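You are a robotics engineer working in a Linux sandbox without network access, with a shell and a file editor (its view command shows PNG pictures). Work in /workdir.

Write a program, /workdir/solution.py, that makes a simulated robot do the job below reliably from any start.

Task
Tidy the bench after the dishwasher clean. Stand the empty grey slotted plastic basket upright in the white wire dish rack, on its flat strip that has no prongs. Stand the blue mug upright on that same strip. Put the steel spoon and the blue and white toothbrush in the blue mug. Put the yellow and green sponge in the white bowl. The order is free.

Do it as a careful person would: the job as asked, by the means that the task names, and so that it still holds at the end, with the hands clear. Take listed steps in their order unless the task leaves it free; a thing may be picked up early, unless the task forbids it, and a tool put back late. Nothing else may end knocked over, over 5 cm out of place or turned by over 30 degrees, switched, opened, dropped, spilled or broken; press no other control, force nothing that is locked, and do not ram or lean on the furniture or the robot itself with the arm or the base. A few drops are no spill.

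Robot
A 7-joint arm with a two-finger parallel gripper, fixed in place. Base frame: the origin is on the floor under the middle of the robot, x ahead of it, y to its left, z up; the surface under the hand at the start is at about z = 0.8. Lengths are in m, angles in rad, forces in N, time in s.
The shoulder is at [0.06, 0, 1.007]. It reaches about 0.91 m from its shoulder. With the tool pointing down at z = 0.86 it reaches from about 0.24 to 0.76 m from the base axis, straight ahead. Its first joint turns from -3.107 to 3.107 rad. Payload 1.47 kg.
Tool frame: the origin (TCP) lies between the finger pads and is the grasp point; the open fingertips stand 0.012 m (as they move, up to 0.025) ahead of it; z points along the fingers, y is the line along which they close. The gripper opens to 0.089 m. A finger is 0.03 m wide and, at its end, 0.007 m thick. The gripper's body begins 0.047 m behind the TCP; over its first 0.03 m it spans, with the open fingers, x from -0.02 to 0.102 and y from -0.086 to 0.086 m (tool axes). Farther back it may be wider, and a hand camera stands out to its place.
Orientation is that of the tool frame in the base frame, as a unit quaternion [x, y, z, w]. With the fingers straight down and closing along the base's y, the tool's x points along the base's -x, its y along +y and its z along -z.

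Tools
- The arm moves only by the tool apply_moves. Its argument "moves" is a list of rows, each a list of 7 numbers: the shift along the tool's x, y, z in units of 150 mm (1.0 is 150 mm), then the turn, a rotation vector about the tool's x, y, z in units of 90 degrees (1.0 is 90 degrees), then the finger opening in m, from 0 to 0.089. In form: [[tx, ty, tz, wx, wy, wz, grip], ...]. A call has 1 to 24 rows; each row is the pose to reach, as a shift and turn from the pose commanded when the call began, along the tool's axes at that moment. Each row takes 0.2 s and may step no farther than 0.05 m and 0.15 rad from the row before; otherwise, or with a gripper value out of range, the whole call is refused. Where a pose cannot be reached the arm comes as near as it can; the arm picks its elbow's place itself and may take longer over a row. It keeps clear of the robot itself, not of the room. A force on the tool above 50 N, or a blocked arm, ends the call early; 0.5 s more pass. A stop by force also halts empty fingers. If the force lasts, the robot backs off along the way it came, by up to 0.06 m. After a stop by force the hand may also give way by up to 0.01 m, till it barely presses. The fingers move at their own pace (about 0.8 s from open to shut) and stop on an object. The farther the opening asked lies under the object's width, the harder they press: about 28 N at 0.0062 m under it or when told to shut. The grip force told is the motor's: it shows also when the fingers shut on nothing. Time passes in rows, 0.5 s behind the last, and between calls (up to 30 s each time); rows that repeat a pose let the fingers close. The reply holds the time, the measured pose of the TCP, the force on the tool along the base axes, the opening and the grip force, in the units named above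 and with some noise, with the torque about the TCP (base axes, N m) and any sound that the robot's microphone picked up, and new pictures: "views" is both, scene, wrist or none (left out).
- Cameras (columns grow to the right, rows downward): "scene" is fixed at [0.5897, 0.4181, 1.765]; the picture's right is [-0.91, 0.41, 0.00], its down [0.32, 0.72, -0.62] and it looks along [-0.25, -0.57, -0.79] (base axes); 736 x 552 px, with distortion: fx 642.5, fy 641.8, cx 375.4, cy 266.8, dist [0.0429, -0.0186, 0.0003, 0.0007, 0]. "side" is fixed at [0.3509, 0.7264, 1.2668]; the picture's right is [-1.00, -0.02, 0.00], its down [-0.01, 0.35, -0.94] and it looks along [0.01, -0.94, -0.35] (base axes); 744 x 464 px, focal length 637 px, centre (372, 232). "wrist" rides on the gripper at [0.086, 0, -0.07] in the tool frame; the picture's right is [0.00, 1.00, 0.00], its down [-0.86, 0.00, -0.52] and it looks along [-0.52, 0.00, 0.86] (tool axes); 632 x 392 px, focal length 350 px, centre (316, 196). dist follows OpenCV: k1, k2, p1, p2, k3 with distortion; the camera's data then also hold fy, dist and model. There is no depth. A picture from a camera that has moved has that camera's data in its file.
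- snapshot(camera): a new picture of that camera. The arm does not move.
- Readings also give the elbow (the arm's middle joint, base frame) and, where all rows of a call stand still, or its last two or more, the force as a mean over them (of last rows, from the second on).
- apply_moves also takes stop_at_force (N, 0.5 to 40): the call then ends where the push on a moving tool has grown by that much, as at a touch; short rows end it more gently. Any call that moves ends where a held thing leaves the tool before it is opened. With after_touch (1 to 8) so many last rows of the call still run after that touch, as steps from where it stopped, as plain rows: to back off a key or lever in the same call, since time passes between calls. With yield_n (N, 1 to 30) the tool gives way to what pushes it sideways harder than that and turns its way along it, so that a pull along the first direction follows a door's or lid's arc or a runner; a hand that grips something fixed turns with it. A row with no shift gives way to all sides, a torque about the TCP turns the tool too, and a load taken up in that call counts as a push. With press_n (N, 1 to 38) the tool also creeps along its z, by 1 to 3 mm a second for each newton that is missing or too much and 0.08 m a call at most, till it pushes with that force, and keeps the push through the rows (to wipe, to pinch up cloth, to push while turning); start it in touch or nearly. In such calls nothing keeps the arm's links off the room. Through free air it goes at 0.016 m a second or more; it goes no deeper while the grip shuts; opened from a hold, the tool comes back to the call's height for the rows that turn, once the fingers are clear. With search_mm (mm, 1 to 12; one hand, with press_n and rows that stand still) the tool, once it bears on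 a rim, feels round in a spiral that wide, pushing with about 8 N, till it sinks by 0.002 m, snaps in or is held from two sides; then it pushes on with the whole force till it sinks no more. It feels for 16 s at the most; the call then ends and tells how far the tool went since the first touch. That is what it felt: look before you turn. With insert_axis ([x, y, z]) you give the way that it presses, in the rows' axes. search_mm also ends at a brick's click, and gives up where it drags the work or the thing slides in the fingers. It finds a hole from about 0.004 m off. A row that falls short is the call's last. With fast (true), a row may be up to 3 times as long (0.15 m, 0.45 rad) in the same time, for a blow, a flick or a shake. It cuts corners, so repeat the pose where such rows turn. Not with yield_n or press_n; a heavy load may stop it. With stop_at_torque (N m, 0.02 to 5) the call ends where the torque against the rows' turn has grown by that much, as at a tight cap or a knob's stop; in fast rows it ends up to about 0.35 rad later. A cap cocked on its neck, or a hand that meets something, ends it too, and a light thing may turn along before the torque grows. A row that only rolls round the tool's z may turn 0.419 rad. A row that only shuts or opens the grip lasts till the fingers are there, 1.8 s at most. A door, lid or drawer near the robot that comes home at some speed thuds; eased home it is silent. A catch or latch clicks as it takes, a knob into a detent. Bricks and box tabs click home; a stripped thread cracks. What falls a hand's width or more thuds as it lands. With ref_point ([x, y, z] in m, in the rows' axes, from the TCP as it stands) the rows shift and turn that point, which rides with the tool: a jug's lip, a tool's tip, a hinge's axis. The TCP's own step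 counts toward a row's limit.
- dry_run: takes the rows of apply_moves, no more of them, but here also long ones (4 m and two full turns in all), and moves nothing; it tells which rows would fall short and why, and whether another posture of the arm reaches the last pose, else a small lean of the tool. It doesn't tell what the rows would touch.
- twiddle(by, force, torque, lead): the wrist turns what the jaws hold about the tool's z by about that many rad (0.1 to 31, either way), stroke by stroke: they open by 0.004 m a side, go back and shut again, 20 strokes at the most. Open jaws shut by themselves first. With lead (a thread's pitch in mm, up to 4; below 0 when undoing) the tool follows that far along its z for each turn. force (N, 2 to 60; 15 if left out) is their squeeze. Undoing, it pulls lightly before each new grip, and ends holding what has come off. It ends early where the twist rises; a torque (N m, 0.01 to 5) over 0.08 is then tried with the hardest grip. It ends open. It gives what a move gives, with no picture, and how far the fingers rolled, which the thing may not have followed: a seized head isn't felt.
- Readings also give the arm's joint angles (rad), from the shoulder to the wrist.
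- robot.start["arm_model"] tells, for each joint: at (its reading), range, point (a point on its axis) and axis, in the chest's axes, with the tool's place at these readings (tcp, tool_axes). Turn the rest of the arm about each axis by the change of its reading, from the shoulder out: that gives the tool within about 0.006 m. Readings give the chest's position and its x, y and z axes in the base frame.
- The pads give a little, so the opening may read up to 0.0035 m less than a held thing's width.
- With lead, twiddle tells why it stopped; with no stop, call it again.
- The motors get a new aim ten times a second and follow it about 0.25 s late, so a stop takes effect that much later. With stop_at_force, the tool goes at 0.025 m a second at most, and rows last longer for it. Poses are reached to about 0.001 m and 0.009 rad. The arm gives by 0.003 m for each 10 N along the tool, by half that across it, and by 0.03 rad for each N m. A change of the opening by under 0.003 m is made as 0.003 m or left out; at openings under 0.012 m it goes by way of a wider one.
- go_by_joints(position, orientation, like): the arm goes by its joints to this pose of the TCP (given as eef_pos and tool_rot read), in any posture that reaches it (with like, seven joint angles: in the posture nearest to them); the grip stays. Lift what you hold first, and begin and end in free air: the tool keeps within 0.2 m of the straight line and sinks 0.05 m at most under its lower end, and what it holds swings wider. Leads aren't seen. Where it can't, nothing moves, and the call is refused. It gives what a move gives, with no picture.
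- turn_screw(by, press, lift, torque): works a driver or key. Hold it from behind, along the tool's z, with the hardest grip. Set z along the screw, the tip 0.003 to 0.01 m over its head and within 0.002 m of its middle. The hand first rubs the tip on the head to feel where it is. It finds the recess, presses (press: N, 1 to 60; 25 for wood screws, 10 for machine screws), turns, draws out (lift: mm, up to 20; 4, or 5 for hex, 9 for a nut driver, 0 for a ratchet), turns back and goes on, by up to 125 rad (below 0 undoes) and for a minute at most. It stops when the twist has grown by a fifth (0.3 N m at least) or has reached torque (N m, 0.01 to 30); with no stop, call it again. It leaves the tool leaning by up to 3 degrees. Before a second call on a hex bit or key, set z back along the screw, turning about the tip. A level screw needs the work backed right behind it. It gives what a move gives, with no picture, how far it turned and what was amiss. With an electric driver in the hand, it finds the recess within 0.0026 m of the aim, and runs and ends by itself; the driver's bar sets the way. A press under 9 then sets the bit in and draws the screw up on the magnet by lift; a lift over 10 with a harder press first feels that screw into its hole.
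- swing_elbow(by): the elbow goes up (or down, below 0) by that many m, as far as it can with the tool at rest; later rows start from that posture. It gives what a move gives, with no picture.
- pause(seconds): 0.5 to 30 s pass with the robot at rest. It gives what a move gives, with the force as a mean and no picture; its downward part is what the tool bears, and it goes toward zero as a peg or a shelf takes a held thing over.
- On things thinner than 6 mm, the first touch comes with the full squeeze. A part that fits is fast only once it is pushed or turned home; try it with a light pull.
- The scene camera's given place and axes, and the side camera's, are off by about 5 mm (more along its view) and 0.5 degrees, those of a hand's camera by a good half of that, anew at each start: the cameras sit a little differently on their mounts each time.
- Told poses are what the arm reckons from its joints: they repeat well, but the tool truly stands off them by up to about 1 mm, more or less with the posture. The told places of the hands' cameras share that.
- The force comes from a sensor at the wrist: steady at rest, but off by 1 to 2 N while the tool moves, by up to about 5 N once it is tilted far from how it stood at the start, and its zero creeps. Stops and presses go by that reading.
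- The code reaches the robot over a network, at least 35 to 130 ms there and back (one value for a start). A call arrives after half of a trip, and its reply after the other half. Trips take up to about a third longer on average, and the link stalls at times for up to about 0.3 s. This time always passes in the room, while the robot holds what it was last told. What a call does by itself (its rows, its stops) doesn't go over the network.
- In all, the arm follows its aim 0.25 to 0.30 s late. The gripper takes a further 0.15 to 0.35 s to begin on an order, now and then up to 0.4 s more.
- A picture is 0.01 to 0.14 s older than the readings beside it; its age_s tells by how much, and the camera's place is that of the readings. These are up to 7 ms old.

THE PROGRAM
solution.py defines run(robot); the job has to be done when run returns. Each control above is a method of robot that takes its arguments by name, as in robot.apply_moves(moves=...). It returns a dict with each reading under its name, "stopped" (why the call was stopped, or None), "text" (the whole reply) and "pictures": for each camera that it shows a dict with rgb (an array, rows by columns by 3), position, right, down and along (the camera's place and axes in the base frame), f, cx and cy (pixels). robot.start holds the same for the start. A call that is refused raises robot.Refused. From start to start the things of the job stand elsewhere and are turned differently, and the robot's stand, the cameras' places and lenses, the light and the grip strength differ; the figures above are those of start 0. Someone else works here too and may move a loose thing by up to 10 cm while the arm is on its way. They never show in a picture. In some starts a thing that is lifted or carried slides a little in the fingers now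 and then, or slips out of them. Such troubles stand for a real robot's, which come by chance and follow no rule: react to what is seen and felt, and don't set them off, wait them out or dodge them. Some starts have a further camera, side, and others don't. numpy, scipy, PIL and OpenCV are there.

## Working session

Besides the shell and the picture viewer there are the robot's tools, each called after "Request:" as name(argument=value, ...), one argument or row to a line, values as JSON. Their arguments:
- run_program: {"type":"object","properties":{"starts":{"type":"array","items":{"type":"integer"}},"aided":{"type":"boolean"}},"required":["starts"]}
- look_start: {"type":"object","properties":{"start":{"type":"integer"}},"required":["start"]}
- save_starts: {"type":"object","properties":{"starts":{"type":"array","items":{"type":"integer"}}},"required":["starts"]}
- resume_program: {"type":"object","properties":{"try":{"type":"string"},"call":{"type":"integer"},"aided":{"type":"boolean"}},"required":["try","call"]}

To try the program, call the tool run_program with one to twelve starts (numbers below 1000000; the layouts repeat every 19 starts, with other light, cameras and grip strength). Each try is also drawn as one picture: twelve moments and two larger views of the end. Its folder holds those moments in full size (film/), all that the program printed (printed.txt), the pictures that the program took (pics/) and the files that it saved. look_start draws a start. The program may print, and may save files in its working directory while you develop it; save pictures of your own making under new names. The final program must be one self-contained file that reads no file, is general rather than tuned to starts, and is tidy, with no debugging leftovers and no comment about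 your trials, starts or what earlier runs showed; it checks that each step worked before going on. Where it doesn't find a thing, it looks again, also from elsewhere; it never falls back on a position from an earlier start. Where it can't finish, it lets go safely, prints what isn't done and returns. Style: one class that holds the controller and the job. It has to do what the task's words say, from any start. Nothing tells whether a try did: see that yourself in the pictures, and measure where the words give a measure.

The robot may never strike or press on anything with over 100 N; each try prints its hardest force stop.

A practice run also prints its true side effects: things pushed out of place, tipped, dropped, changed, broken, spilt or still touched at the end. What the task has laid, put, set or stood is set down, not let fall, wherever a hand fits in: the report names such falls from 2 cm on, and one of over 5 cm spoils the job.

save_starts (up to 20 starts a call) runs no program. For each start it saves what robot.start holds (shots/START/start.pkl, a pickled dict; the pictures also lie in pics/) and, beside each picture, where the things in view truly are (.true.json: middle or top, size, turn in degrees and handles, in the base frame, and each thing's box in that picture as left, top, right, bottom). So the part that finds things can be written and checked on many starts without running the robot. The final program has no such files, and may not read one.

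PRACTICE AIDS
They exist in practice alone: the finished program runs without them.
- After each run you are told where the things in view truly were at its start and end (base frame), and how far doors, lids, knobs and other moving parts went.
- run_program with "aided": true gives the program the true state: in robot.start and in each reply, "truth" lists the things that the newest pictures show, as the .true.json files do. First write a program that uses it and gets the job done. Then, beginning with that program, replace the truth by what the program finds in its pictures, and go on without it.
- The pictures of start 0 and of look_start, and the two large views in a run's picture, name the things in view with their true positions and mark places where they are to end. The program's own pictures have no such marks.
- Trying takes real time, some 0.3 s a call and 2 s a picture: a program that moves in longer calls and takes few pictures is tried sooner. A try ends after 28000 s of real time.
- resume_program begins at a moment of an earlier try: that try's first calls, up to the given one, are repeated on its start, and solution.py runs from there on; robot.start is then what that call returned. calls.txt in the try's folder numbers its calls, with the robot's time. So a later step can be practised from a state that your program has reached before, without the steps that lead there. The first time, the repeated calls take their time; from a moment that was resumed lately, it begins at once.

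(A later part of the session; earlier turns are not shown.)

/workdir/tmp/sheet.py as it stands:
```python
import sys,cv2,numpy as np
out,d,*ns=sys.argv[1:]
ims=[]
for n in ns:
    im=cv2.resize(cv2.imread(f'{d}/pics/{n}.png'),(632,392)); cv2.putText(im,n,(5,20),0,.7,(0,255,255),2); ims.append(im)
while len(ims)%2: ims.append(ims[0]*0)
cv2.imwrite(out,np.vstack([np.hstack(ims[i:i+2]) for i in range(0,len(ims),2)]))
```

Request:
run_program(
  starts=[121,122,123,124,125,126,127,128,129,130,131,132],
  aided=false,
)

```text
start 121: the program ran to its end; ended at 330 s after 172 calls; force stops 0; side effects: none; picture: runs/051_start121/film.png
truly, at the start (base frame, m): cutlery basket middle [0.552, 0.267, 0.891], turned -50.0 degrees; drainer top [0.726, -0.08, 0.824], turned -45.0 degrees; used mug middle [0.156, 0.396, 0.847], turned -11.0 degrees; spoon middle [0.484, 0.109, 0.809], turned 41.0 degrees; toothbrush middle [0.358, 0.151, 0.808], turned -139.0 degrees; sponge middle [0.551, 0.478, 0.816]; used cereal bowl middle [0.693, 0.396, 0.834], turned -45.0 degrees
truly, at the end (base frame, m): cutlery basket middle [0.757, -0.113, 0.915], turned -135.0 degrees; drainer top [0.726, -0.08, 0.824], turned -45.0 degrees; used mug middle [0.644, 0.012, 0.871], turned -23.0 degrees; spoon middle [0.645, -0.004, 0.908], turned 128.0 degrees; toothbrush middle [0.642, 0.013, 0.915], turned -43.0 degrees; sponge middle [0.689, 0.393, 0.842]; used cereal bowl middle [0.693, 0.396, 0.834], turned -45.0 degrees
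truly, parts that move: kitchen scale tare button slides from 0 (shut) to 2 (open) mm: -0 at the start, -0 to -0 on the way, -0 at the end; spray bottle trigger turns from 0 (shut) to 20 (open) degrees: -0 at the start, -0 to -0 on the way, -0 at the end; left bench drawer slides from 0 (shut) to 420 (open) mm: 0 at the start, 0 to 0 on the way, 0 at the end; right bench drawer slides from 0 (shut) to 420 (open) mm: 0 at the start, 0 to 0 on the way, 0 at the end

start 122: the program ran to its end; ended at 311 s after 170 calls; force stops 0; side effects: none; picture: runs/051_start122/film.png
truly, at the start (base frame, m): cutlery basket middle [0.529, -0.202, 0.891], turned -95.0 degrees; drainer top [0.407, -0.57, 0.824], turned -90.0 degrees; used mug middle [0.461, -0.054, 0.847], turned -162.0 degrees; spoon middle [0.369, -0.266, 0.809], turned -4.0 degrees; toothbrush middle [0.303, -0.094, 0.808], turned 87.0 degrees; sponge middle [0.607, -0.067, 0.816]; used cereal bowl middle [0.741, -0.22, 0.834], turned 178.0 degrees
truly, at the end (base frame, m): cutlery basket middle [0.405, -0.614, 0.915], turned -180.0 degrees; drainer top [0.407, -0.57, 0.824], turned -90.0 degrees; used mug middle [0.413, -0.444, 0.871], turned -63.0 degrees; spoon middle [0.388, -0.448, 0.908], turned 66.0 degrees; toothbrush middle [0.404, -0.434, 0.921], turned -92.0 degrees; sponge middle [0.741, -0.219, 0.841]; used cereal bowl middle [0.741, -0.22, 0.834], turned 178.0 degrees; measuring cup middle [0.574, 0.157, 0.828], turned -125.0 degrees; lid middle [0.87, -0.1, 1.027], turned -90.0 degrees; mug middle [0.83, -0.15, 1.427], turned -140.0 degrees
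truly, parts that move: kitchen scale tare button slides from 0 (shut) to 2 (open) mm: -0 at the start, -0 to -0 on the way, -0 at the end; spray bottle trigger turns from 0 (shut) to 20 (open) degrees: -0 at the start, -0 to -0 on the way, -0 at the end; left bench drawer slides from 0 (shut) to 420 (open) mm: 0 at the start, 0 to 0 on the way, 0 at the end; right bench drawer slides from 0 (shut) to 420 (open) mm: 0 at the start, 0 to 0 on the way, 0 at the end

start 123: the program ran to its end; ended at 313 s after 179 calls; force stops 0; side effects: none; picture: runs/051_start123/film.png
truly, at the start (base frame, m): cutlery basket middle [0.552, 0.337, 0.891], turned -50.0 degrees; drainer top [0.726, -0.009, 0.824], turned -45.0 degrees; used mug middle [0.307, 0.249, 0.847], turned 67.0 degrees; spoon middle [0.484, 0.179, 0.809], turned 41.0 degrees; toothbrush middle [0.396, 0.087, 0.808], turned -41.0 degrees; sponge middle [0.439, 0.487, 0.816]; used cereal bowl middle [0.664, 0.508, 0.834], turned 137.0 degrees
truly, at the end (base frame, m): cutlery basket middle [0.755, -0.035, 0.915], turned -135.0 degrees; drainer top [0.726, -0.009, 0.824], turned -45.0 degrees; used mug middle [0.644, 0.093, 0.871], turned -6.0 degrees; spoon middle [0.634, 0.069, 0.908], turned 118.0 degrees; toothbrush middle [0.639, 0.091, 0.919], turned -38.0 degrees; sponge middle [0.663, 0.508, 0.841]; used cereal bowl middle [0.664, 0.508, 0.834], turned 137.0 degrees
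truly, parts that move: kitchen scale tare button slides from 0 (shut) to 2 (open) mm: -0 at the start, -0 to -0 on the way, -0 at the end; spray bottle trigger turns from 0 (shut) to 20 (open) degrees: -0 at the start, -0 to -0 on the way, -0 at the end; left bench drawer slides from 0 (shut) to 420 (open) mm: 0 at the start, 0 to 0 on the way, 0 at the end; right bench drawer slides from 0 (shut) to 420 (open) mm: 0 at the start, 0 to 0 on the way, 0 at the end

start 124: the program ran to its end; ended at 314 s after 168 calls; force stops 0; side effects: none; picture: runs/051_start124/film.png
truly, at the start (base frame, m): cutlery basket middle [0.623, 0.267, 0.891], turned -50.0 degrees; drainer top [0.797, -0.08, 0.824], turned -45.0 degrees; used mug middle [0.347, 0.303, 0.847], turned -154.0 degrees; spoon middle [0.555, 0.109, 0.809], turned 41.0 degrees; toothbrush middle [0.355, 0.136, 0.808], turned 134.0 degrees; sponge middle [0.538, 0.388, 0.816]; used cereal bowl middle [0.747, 0.439, 0.834], turned -133.0 degrees
truly, at the end (base frame, m): cutlery basket middle [0.825, -0.112, 0.915], turned -135.0 degrees; drainer top [0.797, -0.08, 0.824], turned -45.0 degrees; used mug middle [0.711, 0.013, 0.871], turned -20.0 degrees; spoon middle [0.704, -0.006, 0.907], turned 119.0 degrees; toothbrush middle [0.703, 0.011, 0.919], turned -47.0 degrees; sponge middle [0.747, 0.439, 0.841]; used cereal bowl middle [0.747, 0.439, 0.834], turned -133.0 degrees
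truly, parts that move: spray bottle trigger turns from 0 (shut) to 20 (open) degrees: -0 at the start, -0 to -0 on the way, -0 at the end; kitchen scale tare button slides from 0 (shut) to 2 (open) mm: -0 at the start, -0 to -0 on the way, -0 at the end; left bench drawer slides from 0 (shut) to 420 (open) mm: 0 at the start, 0 to 0 on the way, 0 at the end

start 125: the program ran to its end; ended at 306 s after 167 calls; force stops 0; side effects: none; picture: runs/051_start125/film.png
truly, at the start (base frame, m): cutlery basket middle [0.623, 0.267, 0.891], turned -50.0 degrees; drainer top [0.797, -0.08, 0.824], turned -45.0 degrees; used mug middle [0.404, 0.147, 0.847], turned -135.0 degrees; spoon middle [0.555, 0.109, 0.809], turned 41.0 degrees; toothbrush middle [0.404, 0.371, 0.808], turned 133.0 degrees; sponge middle [0.603, 0.465, 0.816]; used cereal bowl middle [0.764, 0.396, 0.834], turned -45.0 degrees
truly, at the end (base frame, m): cutlery basket middle [0.826, -0.107, 0.915], turned -135.0 degrees; used mug middle [0.714, 0.014, 0.871], turned -27.0 degrees; spoon middle [0.707, -0.004, 0.907], turned 114.0 degrees; toothbrush middle [0.712, 0.019, 0.918], turned -42.0 degrees; sponge middle [0.757, 0.394, 0.842]; used cereal bowl middle [0.764, 0.396, 0.834], turned -45.0 degrees
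truly, parts that move: spray bottle trigger turns from 0 (shut) to 20 (open) degrees: -0 at the start, -0 to -0 on the way, -0 at the end; left bench drawer slides from 0 (shut) to 420 (open) mm: 0 at the start, 0 to 0 on the way, 0 at the end; kitchen scale tare button slides from 0 (shut) to 2 (open) mm: -0 at the start, -0 to -0 on the way, -0 at the end; right bench drawer slides from 0 (shut) to 420 (open) mm: 0 at the start, 0 to 0 on the way, 0 at the end

start 126: the program ran to its end; ended at 321 s after 170 calls; force stops 0; side effects: none; picture: runs/051_start126/film.png
truly, at the start (base frame, m): cutlery basket middle [0.542, -0.259, 0.9], turned -89.0 degrees; drainer top [0.407, -0.62, 0.824], turned -90.0 degrees; used mug middle [0.419, -0.084, 0.847], turned 22.0 degrees; spoon middle [0.37, -0.318, 0.809], turned 0.0 degrees; toothbrush middle [0.369, -0.231, 0.809], turned 1.0 degrees; sponge middle [0.662, -0.063, 0.816]; used cereal bowl middle [0.72, -0.26, 0.834], turned -90.0 degrees
truly, at the end (base frame, m): cutlery basket middle [0.408, -0.664, 0.915], turned 180.0 degrees; drainer top [0.407, -0.62, 0.824], turned -90.0 degrees; used mug middle [0.42, -0.489, 0.871], turned -51.0 degrees; spoon middle [0.398, -0.5, 0.907], turned 70.0 degrees; toothbrush middle [0.414, -0.487, 0.918], turned -90.0 degrees; sponge middle [0.717, -0.257, 0.841]; used cereal bowl middle [0.72, -0.26, 0.834], turned -90.0 degrees; measuring cup middle [0.574, 0.107, 0.828], turned -125.0 degrees
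truly, parts that move: kitchen scale tare button slides from 0 (shut) to 2 (open) mm: -0 at the start, -0 to -0 on the way, -0 at the end; spray bottle trigger turns from 0 (shut) to 20 (open) degrees: -0 at the start, -0 to -0 on the way, -0 at the end; left bench drawer slides from 0 (shut) to 420 (open) mm: 0 at the start, 0 to 0 on the way, 0 at the end; right bench drawer slides from 0 (shut) to 420 (open) mm: 0 at the start, 0 to 0 on the way, 0 at the end

start 127: the program ran to its end; ended at 315 s after 169 calls; force stops 0; side effects: none; picture: runs/051_start127/film.png
truly, at the start (base frame, m): cutlery basket middle [0.588, 0.373, 0.891], turned -50.0 degrees; drainer top [0.761, 0.026, 0.824], turned -45.0 degrees; used mug middle [0.404, 0.409, 0.847], turned 4.0 degrees; spoon middle [0.52, 0.215, 0.809], turned 41.0 degrees; toothbrush middle [0.336, 0.296, 0.808], turned -47.0 degrees; sponge middle [0.542, 0.533, 0.816]; used cereal bowl middle [0.728, 0.502, 0.834], turned -45.0 degrees
truly, at the end (base frame, m): cutlery basket middle [0.793, -0.008, 0.915], turned -135.0 degrees; drainer top [0.761, 0.026, 0.824], turned -45.0 degrees; used mug middle [0.678, 0.116, 0.871], turned -22.0 degrees; spoon middle [0.677, 0.102, 0.907], turned 131.0 degrees; toothbrush middle [0.668, 0.117, 0.92], turned -38.0 degrees; sponge middle [0.725, 0.5, 0.841]; used cereal bowl middle [0.728, 0.502, 0.834], turned -45.0 degrees
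truly, parts that move: kitchen scale tare button slides from 0 (shut) to 2 (open) mm: -0 at the start, -0 to -0 on the way, -0 at the end; spray bottle trigger turns from 0 (shut) to 20 (open) degrees: -0 at the start, -0 to -0 on the way, -0 at the end; left bench drawer slides from 0 (shut) to 420 (open) mm: 0 at the start, 0 to 0 on the way, 0 at the end; right bench drawer slides from 0 (shut) to 420 (open) mm: 0 at the start, 0 to 0 on the way, 0 at the end

start 128: the program ran to its end; ended at 315 s after 171 calls; force stops 0; side effects: none; picture: runs/051_start128/film.png
truly, at the start (base frame, m): cutlery basket middle [0.623, 0.196, 0.891], turned -50.0 degrees; drainer top [0.797, -0.15, 0.824], turned -45.0 degrees; used mug middle [0.441, 0.294, 0.847], turned 77.0 degrees; spoon middle [0.555, 0.038, 0.809], turned 41.0 degrees; toothbrush middle [0.438, 0.133, 0.808], turned 45.0 degrees; sponge middle [0.642, 0.466, 0.816]; used cereal bowl middle [0.764, 0.326, 0.834], turned -45.0 degrees; measuring cup middle [0.401, 0.481, 0.828], turned -80.0 degrees
truly, at the end (base frame, m): cutlery basket middle [0.824, -0.179, 0.915], turned -136.0 degrees; drainer top [0.797, -0.15, 0.824], turned -45.0 degrees; used mug middle [0.713, -0.051, 0.871], turned -10.0 degrees; spoon middle [0.703, -0.073, 0.907], turned 112.0 degrees; toothbrush middle [0.701, -0.054, 0.919], turned -53.0 degrees; sponge middle [0.761, 0.326, 0.841]; used cereal bowl middle [0.764, 0.326, 0.834], turned -45.0 degrees
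truly, parts that move: spray bottle trigger turns from 0 (shut) to 20 (open) degrees: -0 at the start, -0 to -0 on the way, -0 at the end; left bench drawer slides from 0 (shut) to 420 (open) mm: 0 at the start, 0 to 0 on the way, 0 at the end; kitchen scale tare button slides from 0 (shut) to 2 (open) mm: -0 at the start, -0 to -0 on the way, -0 at the end; right bench drawer slides from 0 (shut) to 420 (open) mm: 0 at the start, 0 to 0 on the way, 0 at the end

start 129: the program ran to its end; ended at 354 s after 175 calls; force stops 0; side effects: none; picture: runs/051_start129/film.png
truly, at the start (base frame, m): cutlery basket middle [0.579, 0.148, 0.891], turned -95.0 degrees; drainer top [0.47, -0.228, 0.824], turned -86.0 degrees; used mug middle [0.435, 0.449, 0.847], turned 96.0 degrees; spoon middle [0.419, 0.084, 0.809], turned -4.0 degrees; toothbrush middle [0.29, 0.211, 0.808], turned -86.0 degrees; sponge middle [0.556, 0.332, 0.816]; used cereal bowl middle [0.77, 0.14, 0.834], turned -90.0 degrees
truly, at the end (base frame, m): cutlery basket middle [0.467, -0.163, 0.915], turned -176.0 degrees; drainer top [0.47, -0.228, 0.824], turned -86.0 degrees; used mug middle [0.49, -0.329, 0.871], turned 51.0 degrees; spoon middle [0.503, -0.353, 0.907], turned 162.0 degrees; toothbrush middle [0.49, -0.335, 0.919], turned 4.0 degrees; sponge middle [0.768, 0.141, 0.841]; used cereal bowl middle [0.77, 0.14, 0.834], turned -90.0 degrees; dish rack middle [0.553, -0.222, 0.863], turned -86.0 degrees
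truly, parts that move: kitchen scale tare button slides from 0 (shut) to 2 (open) mm: -0 at the start, -0 to -0 on the way, -0 at the end; spray bottle trigger turns from 0 (shut) to 20 (open) degrees: -0 at the start, -0 to -0 on the way, -0 at the end; left bench drawer slides from 0 (shut) to 420 (open) mm: 0 at the start, 0 to 0 on the way, 0 at the end; right bench drawer slides from 0 (shut) to 420 (open) mm: 0 at the start, 0 to 0 on the way, 0 at the end

start 130: the program ran to its end; ended at 322 s after 170 calls; force stops 0; side effects: none; picture: runs/051_start130/film.png
truly, at the start (base frame, m): cutlery basket middle [0.529, -0.202, 0.891], turned -95.0 degrees; drainer top [0.407, -0.57, 0.824], turned -90.0 degrees; used mug middle [0.368, -0.001, 0.847], turned -108.0 degrees; spoon middle [0.369, -0.266, 0.809], turned -4.0 degrees; toothbrush middle [0.259, -0.094, 0.808], turned -108.0 degrees; sponge middle [0.741, 0.001, 0.816]; used cereal bowl middle [0.72, -0.21, 0.834], turned -90.0 degrees
truly, at the end (base frame, m): cutlery basket middle [0.408, -0.614, 0.915], turned -180.0 degrees; drainer top [0.407, -0.57, 0.824], turned -90.0 degrees; used mug middle [0.418, -0.44, 0.871], turned -70.0 degrees; spoon middle [0.395, -0.444, 0.907], turned 58.0 degrees; toothbrush middle [0.414, -0.434, 0.92], turned -99.0 degrees; sponge middle [0.714, -0.208, 0.842]; used cereal bowl middle [0.72, -0.21, 0.834], turned -90.0 degrees; measuring cup middle [0.574, 0.157, 0.828], turned -125.0 degrees; lid middle [0.87, -0.1, 1.027], turned -90.0 degrees
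truly, parts that move: kitchen scale tare button slides from 0 (shut) to 2 (open) mm: -0 at the start, -0 to -0 on the way, -0 at the end; spray bottle trigger turns from 0 (shut) to 20 (open) degrees: -0 at the start, -0 to -0 on the way, -0 at the end; left bench drawer slides from 0 (shut) to 420 (open) mm: 0 at the start, 0 to 0 on the way, 0 at the end; right bench drawer slides from 0 (shut) to 420 (open) mm: 0 at the start, 0 to 0 on the way, 0 at the end

start 131: the program ran to its end; ended at 355 s after 198 calls; force stops 0; side effects: none; picture: runs/051_start131/film.png
truly, at the start (base frame, m): cutlery basket middle [0.529, -0.152, 0.891], turned -95.0 degrees; drainer top [0.407, -0.52, 0.824], turned -90.0 degrees; used mug middle [0.296, -0.049, 0.847], turned -98.0 degrees; spoon middle [0.369, -0.216, 0.809], turned -4.0 degrees; toothbrush middle [0.296, -0.154, 0.808], turned -9.0 degrees; sponge middle [0.628, 0.037, 0.816]; used cereal bowl middle [0.72, -0.16, 0.834], turned -90.0 degrees
truly, at the end (base frame, m): cutlery basket middle [0.407, -0.564, 0.915], turned 179.0 degrees; drainer top [0.407, -0.52, 0.824], turned -90.0 degrees; used mug middle [0.421, -0.392, 0.871], turned -48.0 degrees; spoon middle [0.4, -0.404, 0.907], turned 73.0 degrees; toothbrush middle [0.41, -0.39, 0.919], turned -97.0 degrees; sponge middle [0.714, -0.158, 0.842]; used cereal bowl middle [0.72, -0.16, 0.834], turned -90.0 degrees; lid middle [0.87, -0.05, 1.027], turned -90.0 degrees
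truly, parts that move: kitchen scale tare button slides from 0 (shut) to 2 (open) mm: -0 at the start, -0 to -0 on the way, -0 at the end; spray bottle trigger turns from 0 (shut) to 20 (open) degrees: -0 at the start, -0 to -0 on the way, -0 at the end; left bench drawer slides from 0 (shut) to 420 (open) mm: 0 at the start, 0 to 0 on the way, 0 at the end; right bench drawer slides from 0 (shut) to 420 (open) mm: 0 at the start, 0 to 0 on the way, 0 at the end

start 132: the program ran to its end; ended at 322 s after 170 calls; force stops 0; side effects: none; picture: runs/051_start132/film.png
truly, at the start (base frame, m): cutlery basket middle [0.529, -0.252, 0.891], turned -95.0 degrees; drainer top [0.407, -0.62, 0.824], turned -90.0 degrees; used mug middle [0.352, 0.038, 0.847], turned 55.0 degrees; spoon middle [0.369, -0.316, 0.809], turned -4.0 degrees; toothbrush middle [0.288, -0.123, 0.808], turned 14.0 degrees; sponge middle [0.581, -0.067, 0.816]; used cereal bowl middle [0.72, -0.26, 0.834], turned -90.0 degrees
truly, at the end (base frame, m): cutlery basket middle [0.405, -0.666, 0.915], turned -180.0 degrees; drainer top [0.407, -0.62, 0.824], turned -90.0 degrees; used mug middle [0.414, -0.493, 0.871], turned -60.0 degrees; spoon middle [0.4, -0.504, 0.907], turned 84.0 degrees; toothbrush middle [0.403, -0.488, 0.919], turned -95.0 degrees; sponge middle [0.719, -0.26, 0.841]; used cereal bowl middle [0.72, -0.26, 0.834], turned -90.0 degrees; measuring cup middle [0.574, 0.107, 0.828], turned -125.0 degrees
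truly, parts that move: kitchen scale tare button slides from 0 (shut) to 2 (open) mm: -0 at the start, -0 to -0 on the way, -0 at the end; spray bottle trigger turns from 0 (shut) to 20 (open) degrees: -0 at the start, -0 to -0 on the way, -0 at the end; left bench drawer slides from 0 (shut) to 420 (open) mm: 0 at the start, 0 to 0 on the way, 0 at the end; right bench drawer slides from 0 (shut) to 420 (open) mm: 0 at the start, 0 to 0 on the way, 0 at the end
```

```bash
cd /workdir && cp -r src src_051 && cp solution.py tmp/solution_051.py && for d in runs/051_*; do echo "$d printed=[$(cat $d/printed.txt)] pauses=$(grep -c pause $d/calls.txt) calls=$(wc -l < $d/calls.txt)"; done; cmp solution.py runs/051_start121/solution.py && echo same; ls runs/051_start121/film; head -5 runs/051_start121/calls.txt | cut -c1-200
```

```text
runs/051_start121 printed=[] pauses=0 calls=172
runs/051_start122 printed=[] pauses=0 calls=170
runs/051_start123 printed=[] pauses=0 calls=179
runs/051_start124 printed=[] pauses=0 calls=168
runs/051_start125 printed=[] pauses=0 calls=167
runs/051_start126 printed=[] pauses=0 calls=170
runs/051_start127 printed=[] pauses=0 calls=169
runs/051_start128 printed=[] pauses=0 calls=171
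runs/051_start129 printed=[] pauses=0 calls=175
runs/051_start130 printed=[] pauses=0 calls=170
runs/051_start131 printed=[] pauses=0 calls=198
runs/051_start132 printed=[] pauses=0 calls=170
same
00_0s.png
01_33s.png
02_54s.png
03_84s.png
04_105s.png
05_127s.png
06_153s.png
07_180s.png
08_204s.png
09_242s.png
10_288s.png
11_330s.png
1 14.5 s go_by_joints
2 17.7 s apply_moves
3 18.5 s apply_moves
4 18.6 s snapshot
5 27.2 s apply_moves
```

View /workdir/runs/051_start131/film.png

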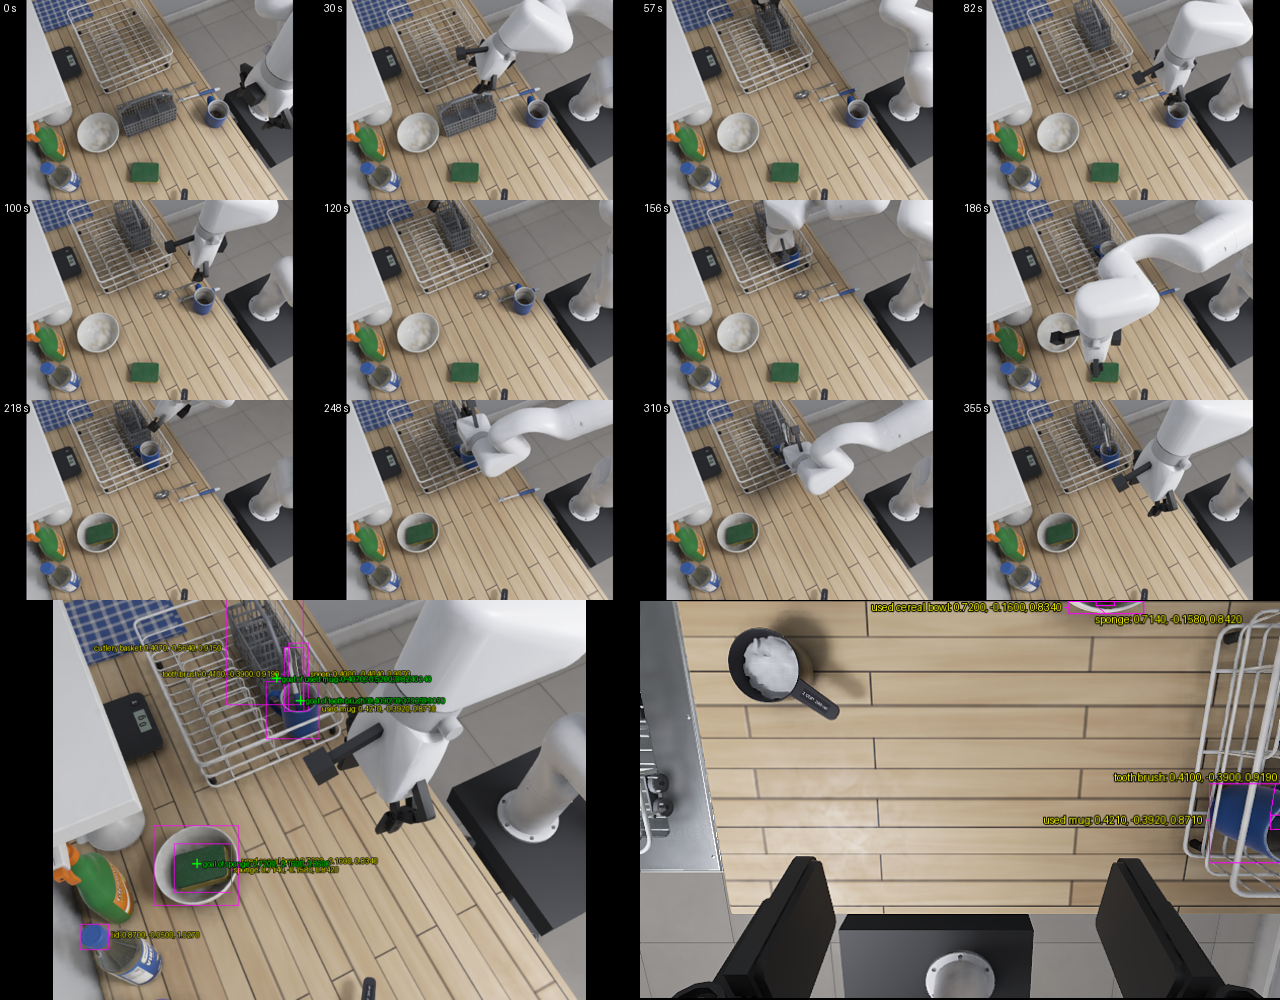

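```bash
cd /workdir && sed -n 36,70p runs/051_start131/calls.txt; ls runs/051_start131/pics | grep png | sed -n 8,24p | tr '\n' ' '
```

```text
36 83.6 s go_by_joints
37 84.4 s apply_moves
38 84.5 s snapshot
39 87.4 s apply_moves
40 88.5 s apply_moves
41 88.6 s snapshot
42 92.6 s apply_moves
43 92.6 s snapshot
44 94.0 s apply_moves
45 96.4 s apply_moves
46 97.2 s apply_moves
47 97.3 s snapshot
48 99.6 s apply_moves
49 101.2 s apply_moves
50 101.3 s snapshot
51 103.6 s apply_moves
52 104.7 s go_by_joints
53 105.9 s apply_moves
54 106.0 s snapshot
55 109.7 s apply_moves
56 109.8 s snapshot
57 111.9 s apply_moves
58 113.5 s apply_moves
59 115.5 s apply_moves
60 117.0 s apply_moves
61 120.0 s apply_moves
62 120.8 s apply_moves
63 120.8 s snapshot
64 129.0 s apply_moves
65 130.6 s apply_moves
66 130.6 s snapshot
67 133.3 s apply_moves
68 134.5 s apply_moves
69 134.5 s snapshot
70 138.3 s apply_moves
020_wrist.png 036_wrist.png 040_wrist.png 043_wrist.png 048_wrist.png 052_wrist.png 054_wrist.png 059_wrist.png 063_wrist.png 068_wrist.png 070_wrist.png 079_wrist.png 083_wrist.png 086_wrist.png 089_wrist.png 105_wrist.png 109_wrist.png 
```

```bash
cd /workdir && python3 tmp/sheet.py tmp/a.png runs/051_start131 043_wrist 048_wrist 052_wrist 054_wrist 059_wrist 063_wrist 068_wrist 070_wrist
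```

```text
(no output)
```

View /workdir/tmp/a.png

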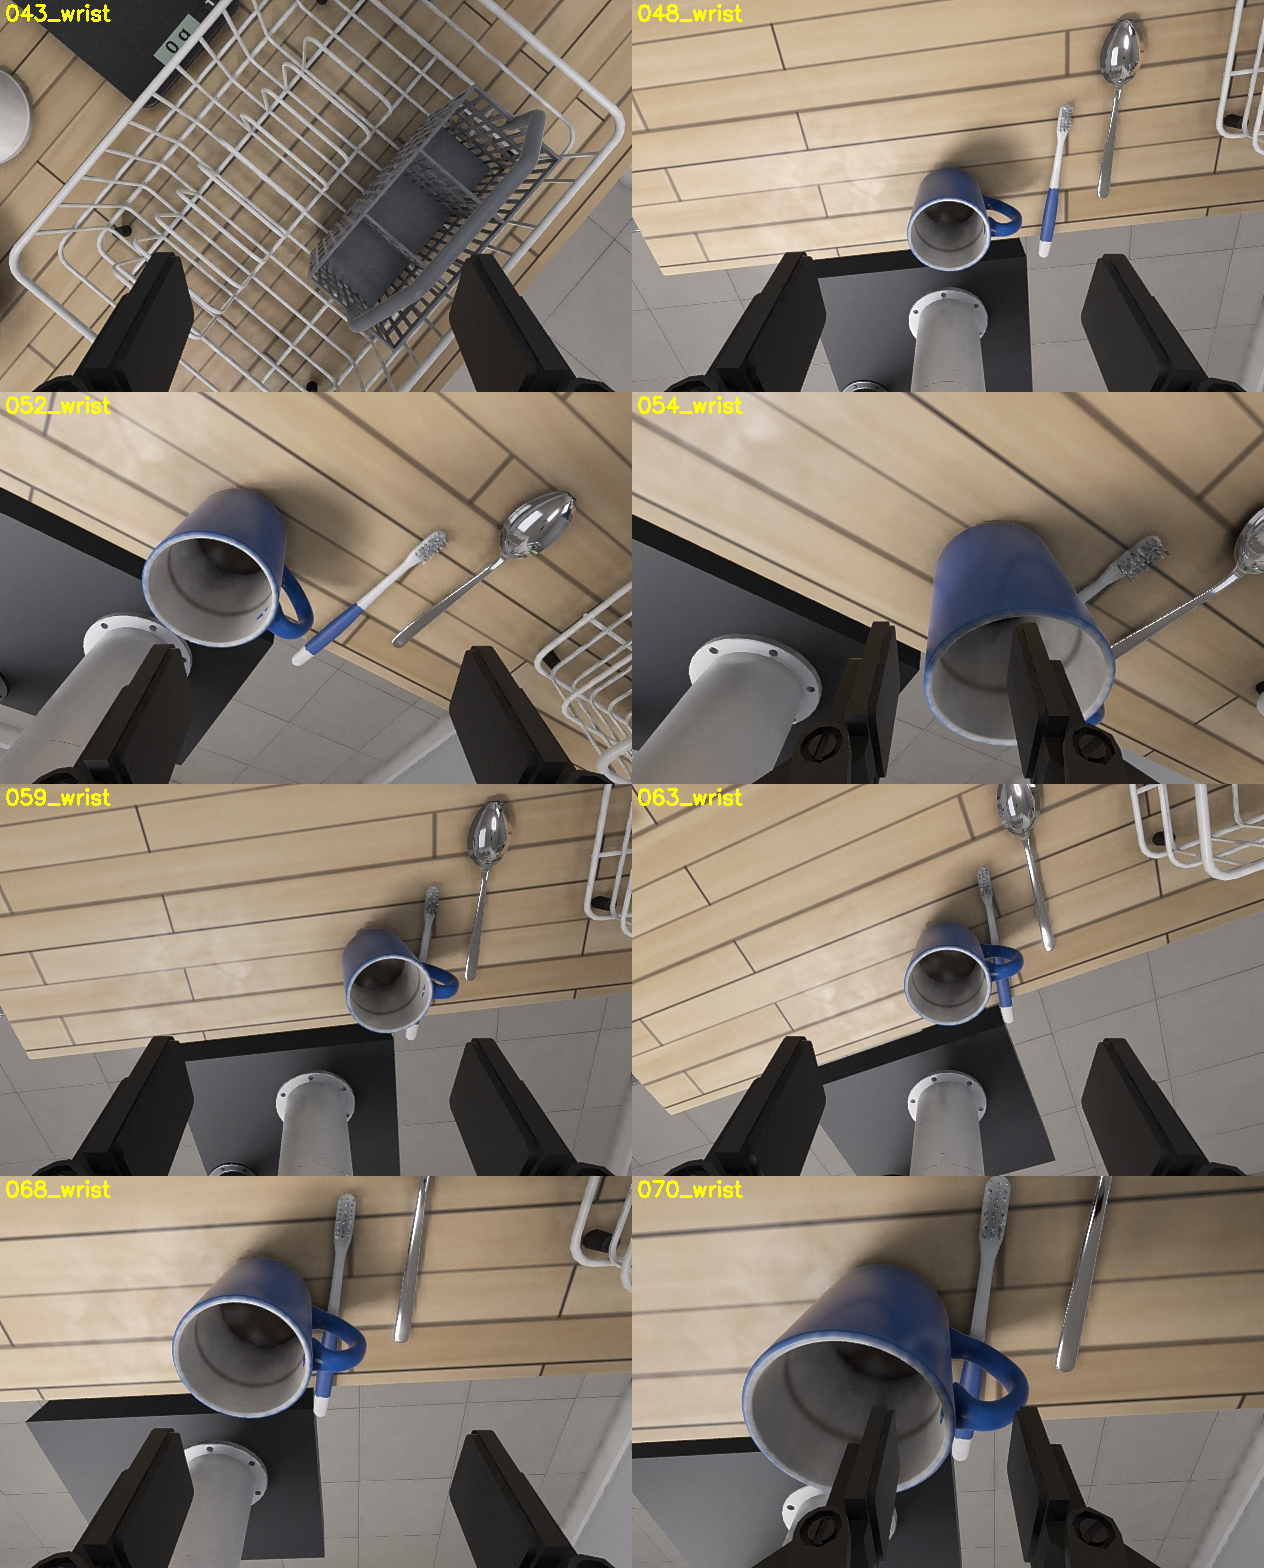

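Request:
run_program(
  starts=[133,134,135,136,137,138,139,140,141,142,143,144],
  aided=false,
)

```text
start 133: the program ran to its end; ended at 329 s after 175 calls; force stops 0; side effects: none; picture: runs/052_start133/film.png
truly, at the start (base frame, m): cutlery basket middle [0.529, -0.202, 0.891], turned -95.0 degrees; drainer top [0.407, -0.57, 0.824], turned -90.0 degrees; used mug middle [0.349, 0.114, 0.847], turned -55.0 degrees; spoon middle [0.369, -0.266, 0.809], turned -4.0 degrees; toothbrush middle [0.309, -0.174, 0.808], turned -27.0 degrees; sponge middle [0.558, -0.043, 0.816]; used cereal bowl middle [0.718, -0.065, 0.834], turned 175.0 degrees; measuring cup middle [0.574, 0.157, 0.828], turned -125.0 degrees
truly, at the end (base frame, m): cutlery basket middle [0.41, -0.607, 0.915], turned -180.0 degrees; used mug middle [0.419, -0.44, 0.871], turned -63.0 degrees; spoon middle [0.407, -0.45, 0.907], turned 75.0 degrees; toothbrush middle [0.415, -0.436, 0.919], turned -100.0 degrees; sponge middle [0.711, -0.062, 0.841]; used cereal bowl middle [0.717, -0.064, 0.834], turned 175.0 degrees; measuring cup middle [0.574, 0.157, 0.828], turned -125.0 degrees; lid middle [0.87, -0.1, 1.027], turned -90.0 degrees; mug middle [0.83, -0.15, 1.427], turned -140.0 degrees
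truly, parts that move: kitchen scale tare button slides from 0 (shut) to 2 (open) mm: -0 at the start, -0 to -0 on the way, -0 at the end; spray bottle trigger turns from 0 (shut) to 20 (open) degrees: -0 at the start, -0 to -0 on the way, -0 at the end; left bench drawer slides from 0 (shut) to 420 (open) mm: 0 at the start, 0 to 0 on the way, 0 at the end; right bench drawer slides from 0 (shut) to 420 (open) mm: 0 at the start, 0 to 0 on the way, 0 at the end

start 134: the program ran to its end; ended at 319 s after 172 calls; force stops 0; side effects: none; picture: runs/052_start134/film.png
truly, at the start (base frame, m): cutlery basket middle [0.587, 0.302, 0.891], turned -50.0 degrees; drainer top [0.761, -0.044, 0.824], turned -45.0 degrees; used mug middle [0.22, 0.321, 0.847], turned -85.0 degrees; spoon middle [0.52, 0.144, 0.809], turned 41.0 degrees; toothbrush middle [0.386, 0.184, 0.808], turned -44.0 degrees; sponge middle [0.534, 0.523, 0.816]; used cereal bowl middle [0.726, 0.466, 0.834], turned -45.0 degrees; measuring cup middle [0.365, 0.588, 0.828], turned -80.0 degrees
truly, at the end (base frame, m): cutlery basket middle [0.791, -0.073, 0.915], turned -135.0 degrees; drainer top [0.761, -0.044, 0.824], turned -45.0 degrees; used mug middle [0.677, 0.054, 0.871], turned -19.0 degrees; spoon middle [0.671, 0.035, 0.907], turned 121.0 degrees; toothbrush middle [0.669, 0.054, 0.919], turned -43.0 degrees; sponge middle [0.721, 0.464, 0.842]; used cereal bowl middle [0.726, 0.466, 0.834], turned -45.0 degrees
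truly, parts that move: kitchen scale tare button slides from 0 (shut) to 2 (open) mm: -0 at the start, -0 to -0 on the way, -0 at the end; spray bottle trigger turns from 0 (shut) to 20 (open) degrees: -0 at the start, -0 to -0 on the way, -0 at the end; left bench drawer slides from 0 (shut) to 420 (open) mm: 0 at the start, 0 to 0 on the way, 0 at the end; right bench drawer slides from 0 (shut) to 420 (open) mm: 0 at the start, 0 to 0 on the way, 0 at the end

start 135: the program ran to its end; ended at 692 s after 239 calls; force stops 0; side effects: sponge was let fall 3 cm into its place; picture: runs/052_start135/film.png
truly, at the start (base frame, m): cutlery basket middle [0.623, 0.337, 0.891], turned -50.0 degrees; drainer top [0.797, -0.009, 0.824], turned -45.0 degrees; used mug middle [0.282, 0.442, 0.847], turned -5.0 degrees; spoon middle [0.555, 0.179, 0.809], turned 41.0 degrees; toothbrush middle [0.451, 0.204, 0.808], turned 71.0 degrees; sponge middle [0.578, 0.45, 0.816]; used cereal bowl middle [0.764, 0.467, 0.834], turned -45.0 degrees
truly, at the end (base frame, m): cutlery basket middle [0.598, 0.375, 0.891], turned -78.0 degrees; drainer top [0.797, -0.009, 0.824], turned -45.0 degrees; used mug middle [0.282, 0.442, 0.847], turned -5.0 degrees; spoon middle [0.289, 0.432, 0.883], turned 163.0 degrees; toothbrush middle [0.281, 0.458, 0.89], turned 12.0 degrees; sponge middle [0.775, 0.475, 0.845]; used cereal bowl middle [0.764, 0.467, 0.834], turned -45.0 degrees
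truly, parts that move: spray bottle trigger turns from 0 (shut) to 20 (open) degrees: -0 at the start, -0 to -0 on the way, -0 at the end; left bench drawer slides from 0 (shut) to 420 (open) mm: 0 at the start, 0 to 0 on the way, 0 at the end
Not done: the basket on the rack's strip (the rack is nowhere to be seen).
Not done: the mug on the rack's strip (the rack is nowhere to be seen).

start 136: the program ran to its end; ended at 334 s after 170 calls; force stops 0; side effects: none; picture: runs/052_start136/film.png
truly, at the start (base frame, m): cutlery basket middle [0.552, 0.337, 0.891], turned -50.0 degrees; drainer top [0.726, -0.009, 0.824], turned -45.0 degrees; used mug middle [0.201, 0.445, 0.847], turned -97.0 degrees; spoon middle [0.484, 0.179, 0.809], turned 41.0 degrees; toothbrush middle [0.376, 0.39, 0.808], turned 67.0 degrees; sponge middle [0.551, 0.556, 0.816]; used cereal bowl middle [0.693, 0.467, 0.834], turned -45.0 degrees
truly, at the end (base frame, m): cutlery basket middle [0.755, -0.041, 0.915], turned -135.0 degrees; drainer top [0.726, -0.009, 0.824], turned -45.0 degrees; used mug middle [0.643, 0.086, 0.871], turned -19.0 degrees; spoon middle [0.645, 0.073, 0.907], turned 135.0 degrees; toothbrush middle [0.634, 0.085, 0.919], turned -41.0 degrees; sponge middle [0.689, 0.467, 0.841]; used cereal bowl middle [0.693, 0.467, 0.834], turned -45.0 degrees
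truly, parts that move: kitchen scale tare button slides from 0 (shut) to 2 (open) mm: -0 at the start, -0 to -0 on the way, -0 at the end; spray bottle trigger turns from 0 (shut) to 20 (open) degrees: -0 at the start, -0 to -0 on the way, -0 at the end; left bench drawer slides from 0 (shut) to 420 (open) mm: 0 at the start, 0 to 0 on the way, 0 at the end; right bench drawer slides from 0 (shut) to 420 (open) mm: 0 at the start, 0 to 0 on the way, 0 at the end

start 137: the program ran to its end; ended at 456 s after 253 calls; force stops 0; side effects: none; picture: runs/052_start137/film.png
truly, at the start (base frame, m): cutlery basket middle [0.529, -0.302, 0.891], turned -95.0 degrees; drainer top [0.407, -0.67, 0.824], turned -90.0 degrees; used mug middle [0.323, -0.04, 0.847], turned -75.0 degrees; spoon middle [0.369, -0.366, 0.809], turned -4.0 degrees; toothbrush middle [0.287, -0.189, 0.808], turned 11.0 degrees; sponge middle [0.586, -0.184, 0.816]; used cereal bowl middle [0.74, -0.229, 0.834], turned -83.0 degrees
truly, at the end (base frame, m): cutlery basket middle [0.41, -0.706, 0.915], turned -180.0 degrees; drainer top [0.407, -0.67, 0.824], turned -90.0 degrees; used mug middle [0.419, -0.543, 0.871], turned -65.0 degrees; spoon middle [0.408, -0.554, 0.907], turned 76.0 degrees; toothbrush middle [0.414, -0.539, 0.918], turned -96.0 degrees; sponge middle [0.74, -0.225, 0.841]; used cereal bowl middle [0.74, -0.229, 0.834], turned -83.0 degrees; measuring cup middle [0.574, 0.057, 0.828], turned -125.0 degrees; baking soda lid middle [0.8, 0.08, 0.895], turned -90.0 degrees
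truly, parts that move: spray bottle trigger turns from 0 (shut) to 20 (open) degrees: -0 at the start, -0 to -0 on the way, -0 at the end; left bench drawer slides from 0 (shut) to 420 (open) mm: 0 at the start, 0 to 0 on the way, 0 at the end; right bench drawer slides from 0 (shut) to 420 (open) mm: 0 at the start, 0 to 0 on the way, 0 at the end; kitchen scale tare button slides from 0 (shut) to 2 (open) mm: -0 at the start, -0 to -0 on the way, -0 at the end

start 138: the program ran to its end; ended at 321 s after 172 calls; force stops 0; side effects: none; picture: runs/052_start138/film.png
truly, at the start (base frame, m): cutlery basket middle [0.529, -0.252, 0.891], turned -95.0 degrees; drainer top [0.407, -0.62, 0.824], turned -90.0 degrees; used mug middle [0.385, 0.092, 0.847], turned -156.0 degrees; spoon middle [0.369, -0.316, 0.809], turned -4.0 degrees; toothbrush middle [0.324, -0.225, 0.808], turned 19.0 degrees; sponge middle [0.533, -0.118, 0.816]; used cereal bowl middle [0.72, -0.26, 0.834], turned -90.0 degrees
truly, at the end (base frame, m): cutlery basket middle [0.405, -0.663, 0.915], turned 180.0 degrees; drainer top [0.407, -0.62, 0.824], turned -90.0 degrees; used mug middle [0.413, -0.496, 0.871], turned -67.0 degrees; spoon middle [0.395, -0.504, 0.907], turned 73.0 degrees; toothbrush middle [0.425, -0.494, 0.915], turned -72.0 degrees; sponge middle [0.716, -0.258, 0.841]; used cereal bowl middle [0.72, -0.26, 0.834], turned -90.0 degrees; measuring cup middle [0.574, 0.107, 0.828], turned -125.0 degrees
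truly, parts that move: kitchen scale tare button slides from 0 (shut) to 2 (open) mm: -0 at the start, -0 to -0 on the way, -0 at the end; spray bottle trigger turns from 0 (shut) to 20 (open) degrees: -0 at the start, -0 to -0 on the way, -0 at the end

start 139: the program ran to its end; ended at 321 s after 167 calls; force stops 0; side effects: none; picture: runs/052_start139/film.png
truly, at the start (base frame, m): cutlery basket middle [0.588, 0.302, 0.891], turned -50.0 degrees; drainer top [0.761, -0.044, 0.824], turned -45.0 degrees; used mug middle [0.334, 0.317, 0.847], turned -77.0 degrees; spoon middle [0.52, 0.144, 0.809], turned 41.0 degrees; toothbrush middle [0.42, 0.128, 0.808], turned 61.0 degrees; sponge middle [0.499, 0.339, 0.816]; used cereal bowl middle [0.756, 0.423, 0.834], turned -133.0 degrees
truly, at the end (base frame, m): cutlery basket middle [0.79, -0.074, 0.915], turned -135.0 degrees; drainer top [0.761, -0.044, 0.824], turned -45.0 degrees; used mug middle [0.678, 0.051, 0.871], turned -24.0 degrees; spoon middle [0.672, 0.034, 0.907], turned 119.0 degrees; toothbrush middle [0.672, 0.053, 0.918], turned -44.0 degrees; sponge middle [0.756, 0.422, 0.841]; used cereal bowl middle [0.756, 0.423, 0.834], turned -133.0 degrees
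truly, parts that move: kitchen scale tare button slides from 0 (shut) to 2 (open) mm: -0 at the start, -0 to -0 on the way, -0 at the end; spray bottle trigger turns from 0 (shut) to 20 (open) degrees: -0 at the start, -0 to -0 on the way, -0 at the end

start 140: the program ran to its end; ended at 367 s after 192 calls; force stops 0; side effects: none; picture: runs/052_start140/film.png
truly, at the start (base frame, m): cutlery basket middle [0.552, 0.266, 0.891], turned -50.0 degrees; drainer top [0.726, -0.08, 0.824], turned -45.0 degrees; used mug middle [0.156, 0.395, 0.847], turned -11.0 degrees; spoon middle [0.484, 0.108, 0.809], turned 41.0 degrees; toothbrush middle [0.358, 0.151, 0.808], turned -139.0 degrees; sponge middle [0.552, 0.478, 0.816]; used cereal bowl middle [0.693, 0.396, 0.834], turned -45.0 degrees
truly, at the end (base frame, m): cutlery basket middle [0.757, -0.109, 0.915], turned -135.0 degrees; drainer top [0.726, -0.08, 0.824], turned -45.0 degrees; used mug middle [0.646, 0.013, 0.871], turned -23.0 degrees; spoon middle [0.638, -0.005, 0.907], turned 115.0 degrees; toothbrush middle [0.644, 0.017, 0.918], turned -41.0 degrees; sponge middle [0.687, 0.394, 0.842]; used cereal bowl middle [0.693, 0.396, 0.834], turned -45.0 degrees
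truly, parts that move: kitchen scale tare button slides from 0 (shut) to 2 (open) mm: -0 at the start, -0 to -0 on the way, -0 at the end; spray bottle trigger turns from 0 (shut) to 20 (open) degrees: -0 at the start, -0 to -0 on the way, -0 at the end; left bench drawer slides from 0 (shut) to 420 (open) mm: 0 at the start, 0 to 0 on the way, 0 at the end

start 141: the program ran to its end; ended at 334 s after 173 calls; force stops 0; side effects: none; picture: runs/052_start141/film.png
truly, at the start (base frame, m): cutlery basket middle [0.529, -0.202, 0.891], turned -95.0 degrees; drainer top [0.407, -0.57, 0.824], turned -90.0 degrees; used mug middle [0.461, -0.054, 0.847], turned -162.0 degrees; spoon middle [0.369, -0.266, 0.809], turned -4.0 degrees; toothbrush middle [0.303, -0.094, 0.808], turned 87.0 degrees; sponge middle [0.607, -0.067, 0.816]; used cereal bowl middle [0.741, -0.22, 0.834], turned 178.0 degrees
truly, at the end (base frame, m): cutlery basket middle [0.405, -0.61, 0.915], turned 180.0 degrees; drainer top [0.407, -0.57, 0.824], turned -90.0 degrees; used mug middle [0.416, -0.441, 0.871], turned -68.0 degrees; spoon middle [0.389, -0.442, 0.909], turned 44.0 degrees; toothbrush middle [0.409, -0.43, 0.919], turned -100.0 degrees; sponge middle [0.74, -0.218, 0.841]; used cereal bowl middle [0.741, -0.22, 0.834], turned 178.0 degrees; measuring cup middle [0.574, 0.157, 0.828], turned -125.0 degrees; lid middle [0.87, -0.1, 1.027], turned -90.0 degrees
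truly, parts that move: spray bottle trigger turns from 0 (shut) to 20 (open) degrees: -0 at the start, -0 to -0 on the way, -0 at the end; kitchen scale tare button slides from 0 (shut) to 2 (open) mm: -0 at the start, -0 to -0 on the way, -0 at the end

start 142: the program ran to its end; ended at 308 s after 167 calls; force stops 0; side effects: none; picture: runs/052_start142/film.png
truly, at the start (base frame, m): cutlery basket middle [0.552, 0.337, 0.891], turned -50.0 degrees; drainer top [0.726, -0.009, 0.824], turned -45.0 degrees; used mug middle [0.307, 0.249, 0.847], turned 67.0 degrees; spoon middle [0.484, 0.179, 0.809], turned 41.0 degrees; toothbrush middle [0.396, 0.087, 0.808], turned -41.0 degrees; sponge middle [0.439, 0.487, 0.816]; used cereal bowl middle [0.664, 0.508, 0.834], turned 137.0 degrees
truly, at the end (base frame, m): cutlery basket middle [0.756, -0.037, 0.915], turned -135.0 degrees; drainer top [0.726, -0.009, 0.824], turned -45.0 degrees; used mug middle [0.645, 0.094, 0.871], turned -4.0 degrees; spoon middle [0.647, 0.077, 0.907], turned 137.0 degrees; toothbrush middle [0.637, 0.09, 0.919], turned -41.0 degrees; sponge middle [0.665, 0.51, 0.841]; used cereal bowl middle [0.664, 0.508, 0.834], turned 137.0 degrees
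truly, parts that move: kitchen scale tare button slides from 0 (shut) to 2 (open) mm: -0 at the start, -0 to -0 on the way, -0 at the end; spray bottle trigger turns from 0 (shut) to 20 (open) degrees: -0 at the start, -0 to -0 on the way, -0 at the end; left bench drawer slides from 0 (shut) to 420 (open) mm: 0 at the start, 0 to 0 on the way, 0 at the end

start 143: the program ran to its end; ended at 322 s after 168 calls; force stops 0; side effects: none; picture: runs/052_start143/film.png
truly, at the start (base frame, m): cutlery basket middle [0.623, 0.267, 0.891], turned -50.0 degrees; drainer top [0.797, -0.08, 0.824], turned -45.0 degrees; used mug middle [0.347, 0.303, 0.847], turned -154.0 degrees; spoon middle [0.555, 0.109, 0.809], turned 41.0 degrees; toothbrush middle [0.355, 0.136, 0.808], turned 134.0 degrees; sponge middle [0.538, 0.388, 0.816]; used cereal bowl middle [0.747, 0.439, 0.834], turned -133.0 degrees
truly, at the end (base frame, m): cutlery basket middle [0.825, -0.11, 0.915], turned -135.0 degrees; drainer top [0.797, -0.08, 0.824], turned -45.0 degrees; used mug middle [0.713, 0.012, 0.871], turned -25.0 degrees; spoon middle [0.705, -0.005, 0.907], turned 117.0 degrees; toothbrush middle [0.71, 0.016, 0.918], turned -41.0 degrees; sponge middle [0.748, 0.439, 0.841]; used cereal bowl middle [0.747, 0.439, 0.834], turned -133.0 degrees
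truly, parts that move: spray bottle trigger turns from 0 (shut) to 20 (open) degrees: -0 at the start, -0 to -0 on the way, -0 at the end; left bench drawer slides from 0 (shut) to 420 (open) mm: 0 at the start, 0 to 0 on the way, 0 at the end; kitchen scale tare button slides from 0 (shut) to 2 (open) mm: -0 at the start, -0 to -0 on the way, -0 at the end

start 144: the program ran to its end; ended at 342 s after 179 calls; force stops 0; side effects: none; picture: runs/052_start144/film.png
truly, at the start (base frame, m): cutlery basket middle [0.623, 0.267, 0.891], turned -50.0 degrees; drainer top [0.797, -0.08, 0.824], turned -45.0 degrees; used mug middle [0.404, 0.147, 0.847], turned -135.0 degrees; spoon middle [0.555, 0.109, 0.809], turned 41.0 degrees; toothbrush middle [0.404, 0.371, 0.808], turned 133.0 degrees; sponge middle [0.603, 0.465, 0.816]; used cereal bowl middle [0.764, 0.396, 0.834], turned -45.0 degrees; measuring cup middle [0.401, 0.552, 0.828], turned -80.0 degrees
truly, at the end (base frame, m): cutlery basket middle [0.826, -0.109, 0.915], turned -135.0 degrees; drainer top [0.797, -0.08, 0.824], turned -45.0 degrees; used mug middle [0.712, 0.015, 0.871], turned -19.0 degrees; spoon middle [0.707, -0.004, 0.907], turned 119.0 degrees; toothbrush middle [0.719, 0.023, 0.915], turned -28.0 degrees; sponge middle [0.757, 0.393, 0.842]; used cereal bowl middle [0.764, 0.396, 0.834], turned -45.0 degrees
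truly, parts that move: spray bottle trigger turns from 0 (shut) to 20 (open) degrees: -0 at the start, -0 to -0 on the way, -0 at the end; left bench drawer slides from 0 (shut) to 420 (open) mm: 0 at the start, 0 to 0 on the way, 0 at the end; kitchen scale tare button slides from 0 (shut) to 2 (open) mm: -0 at the start, -0 to -0 on the way, -0 at the end; right bench drawer slides from 0 (shut) to 420 (open) mm: 0 at the start, 0 to 0 on the way, 0 at the end
```

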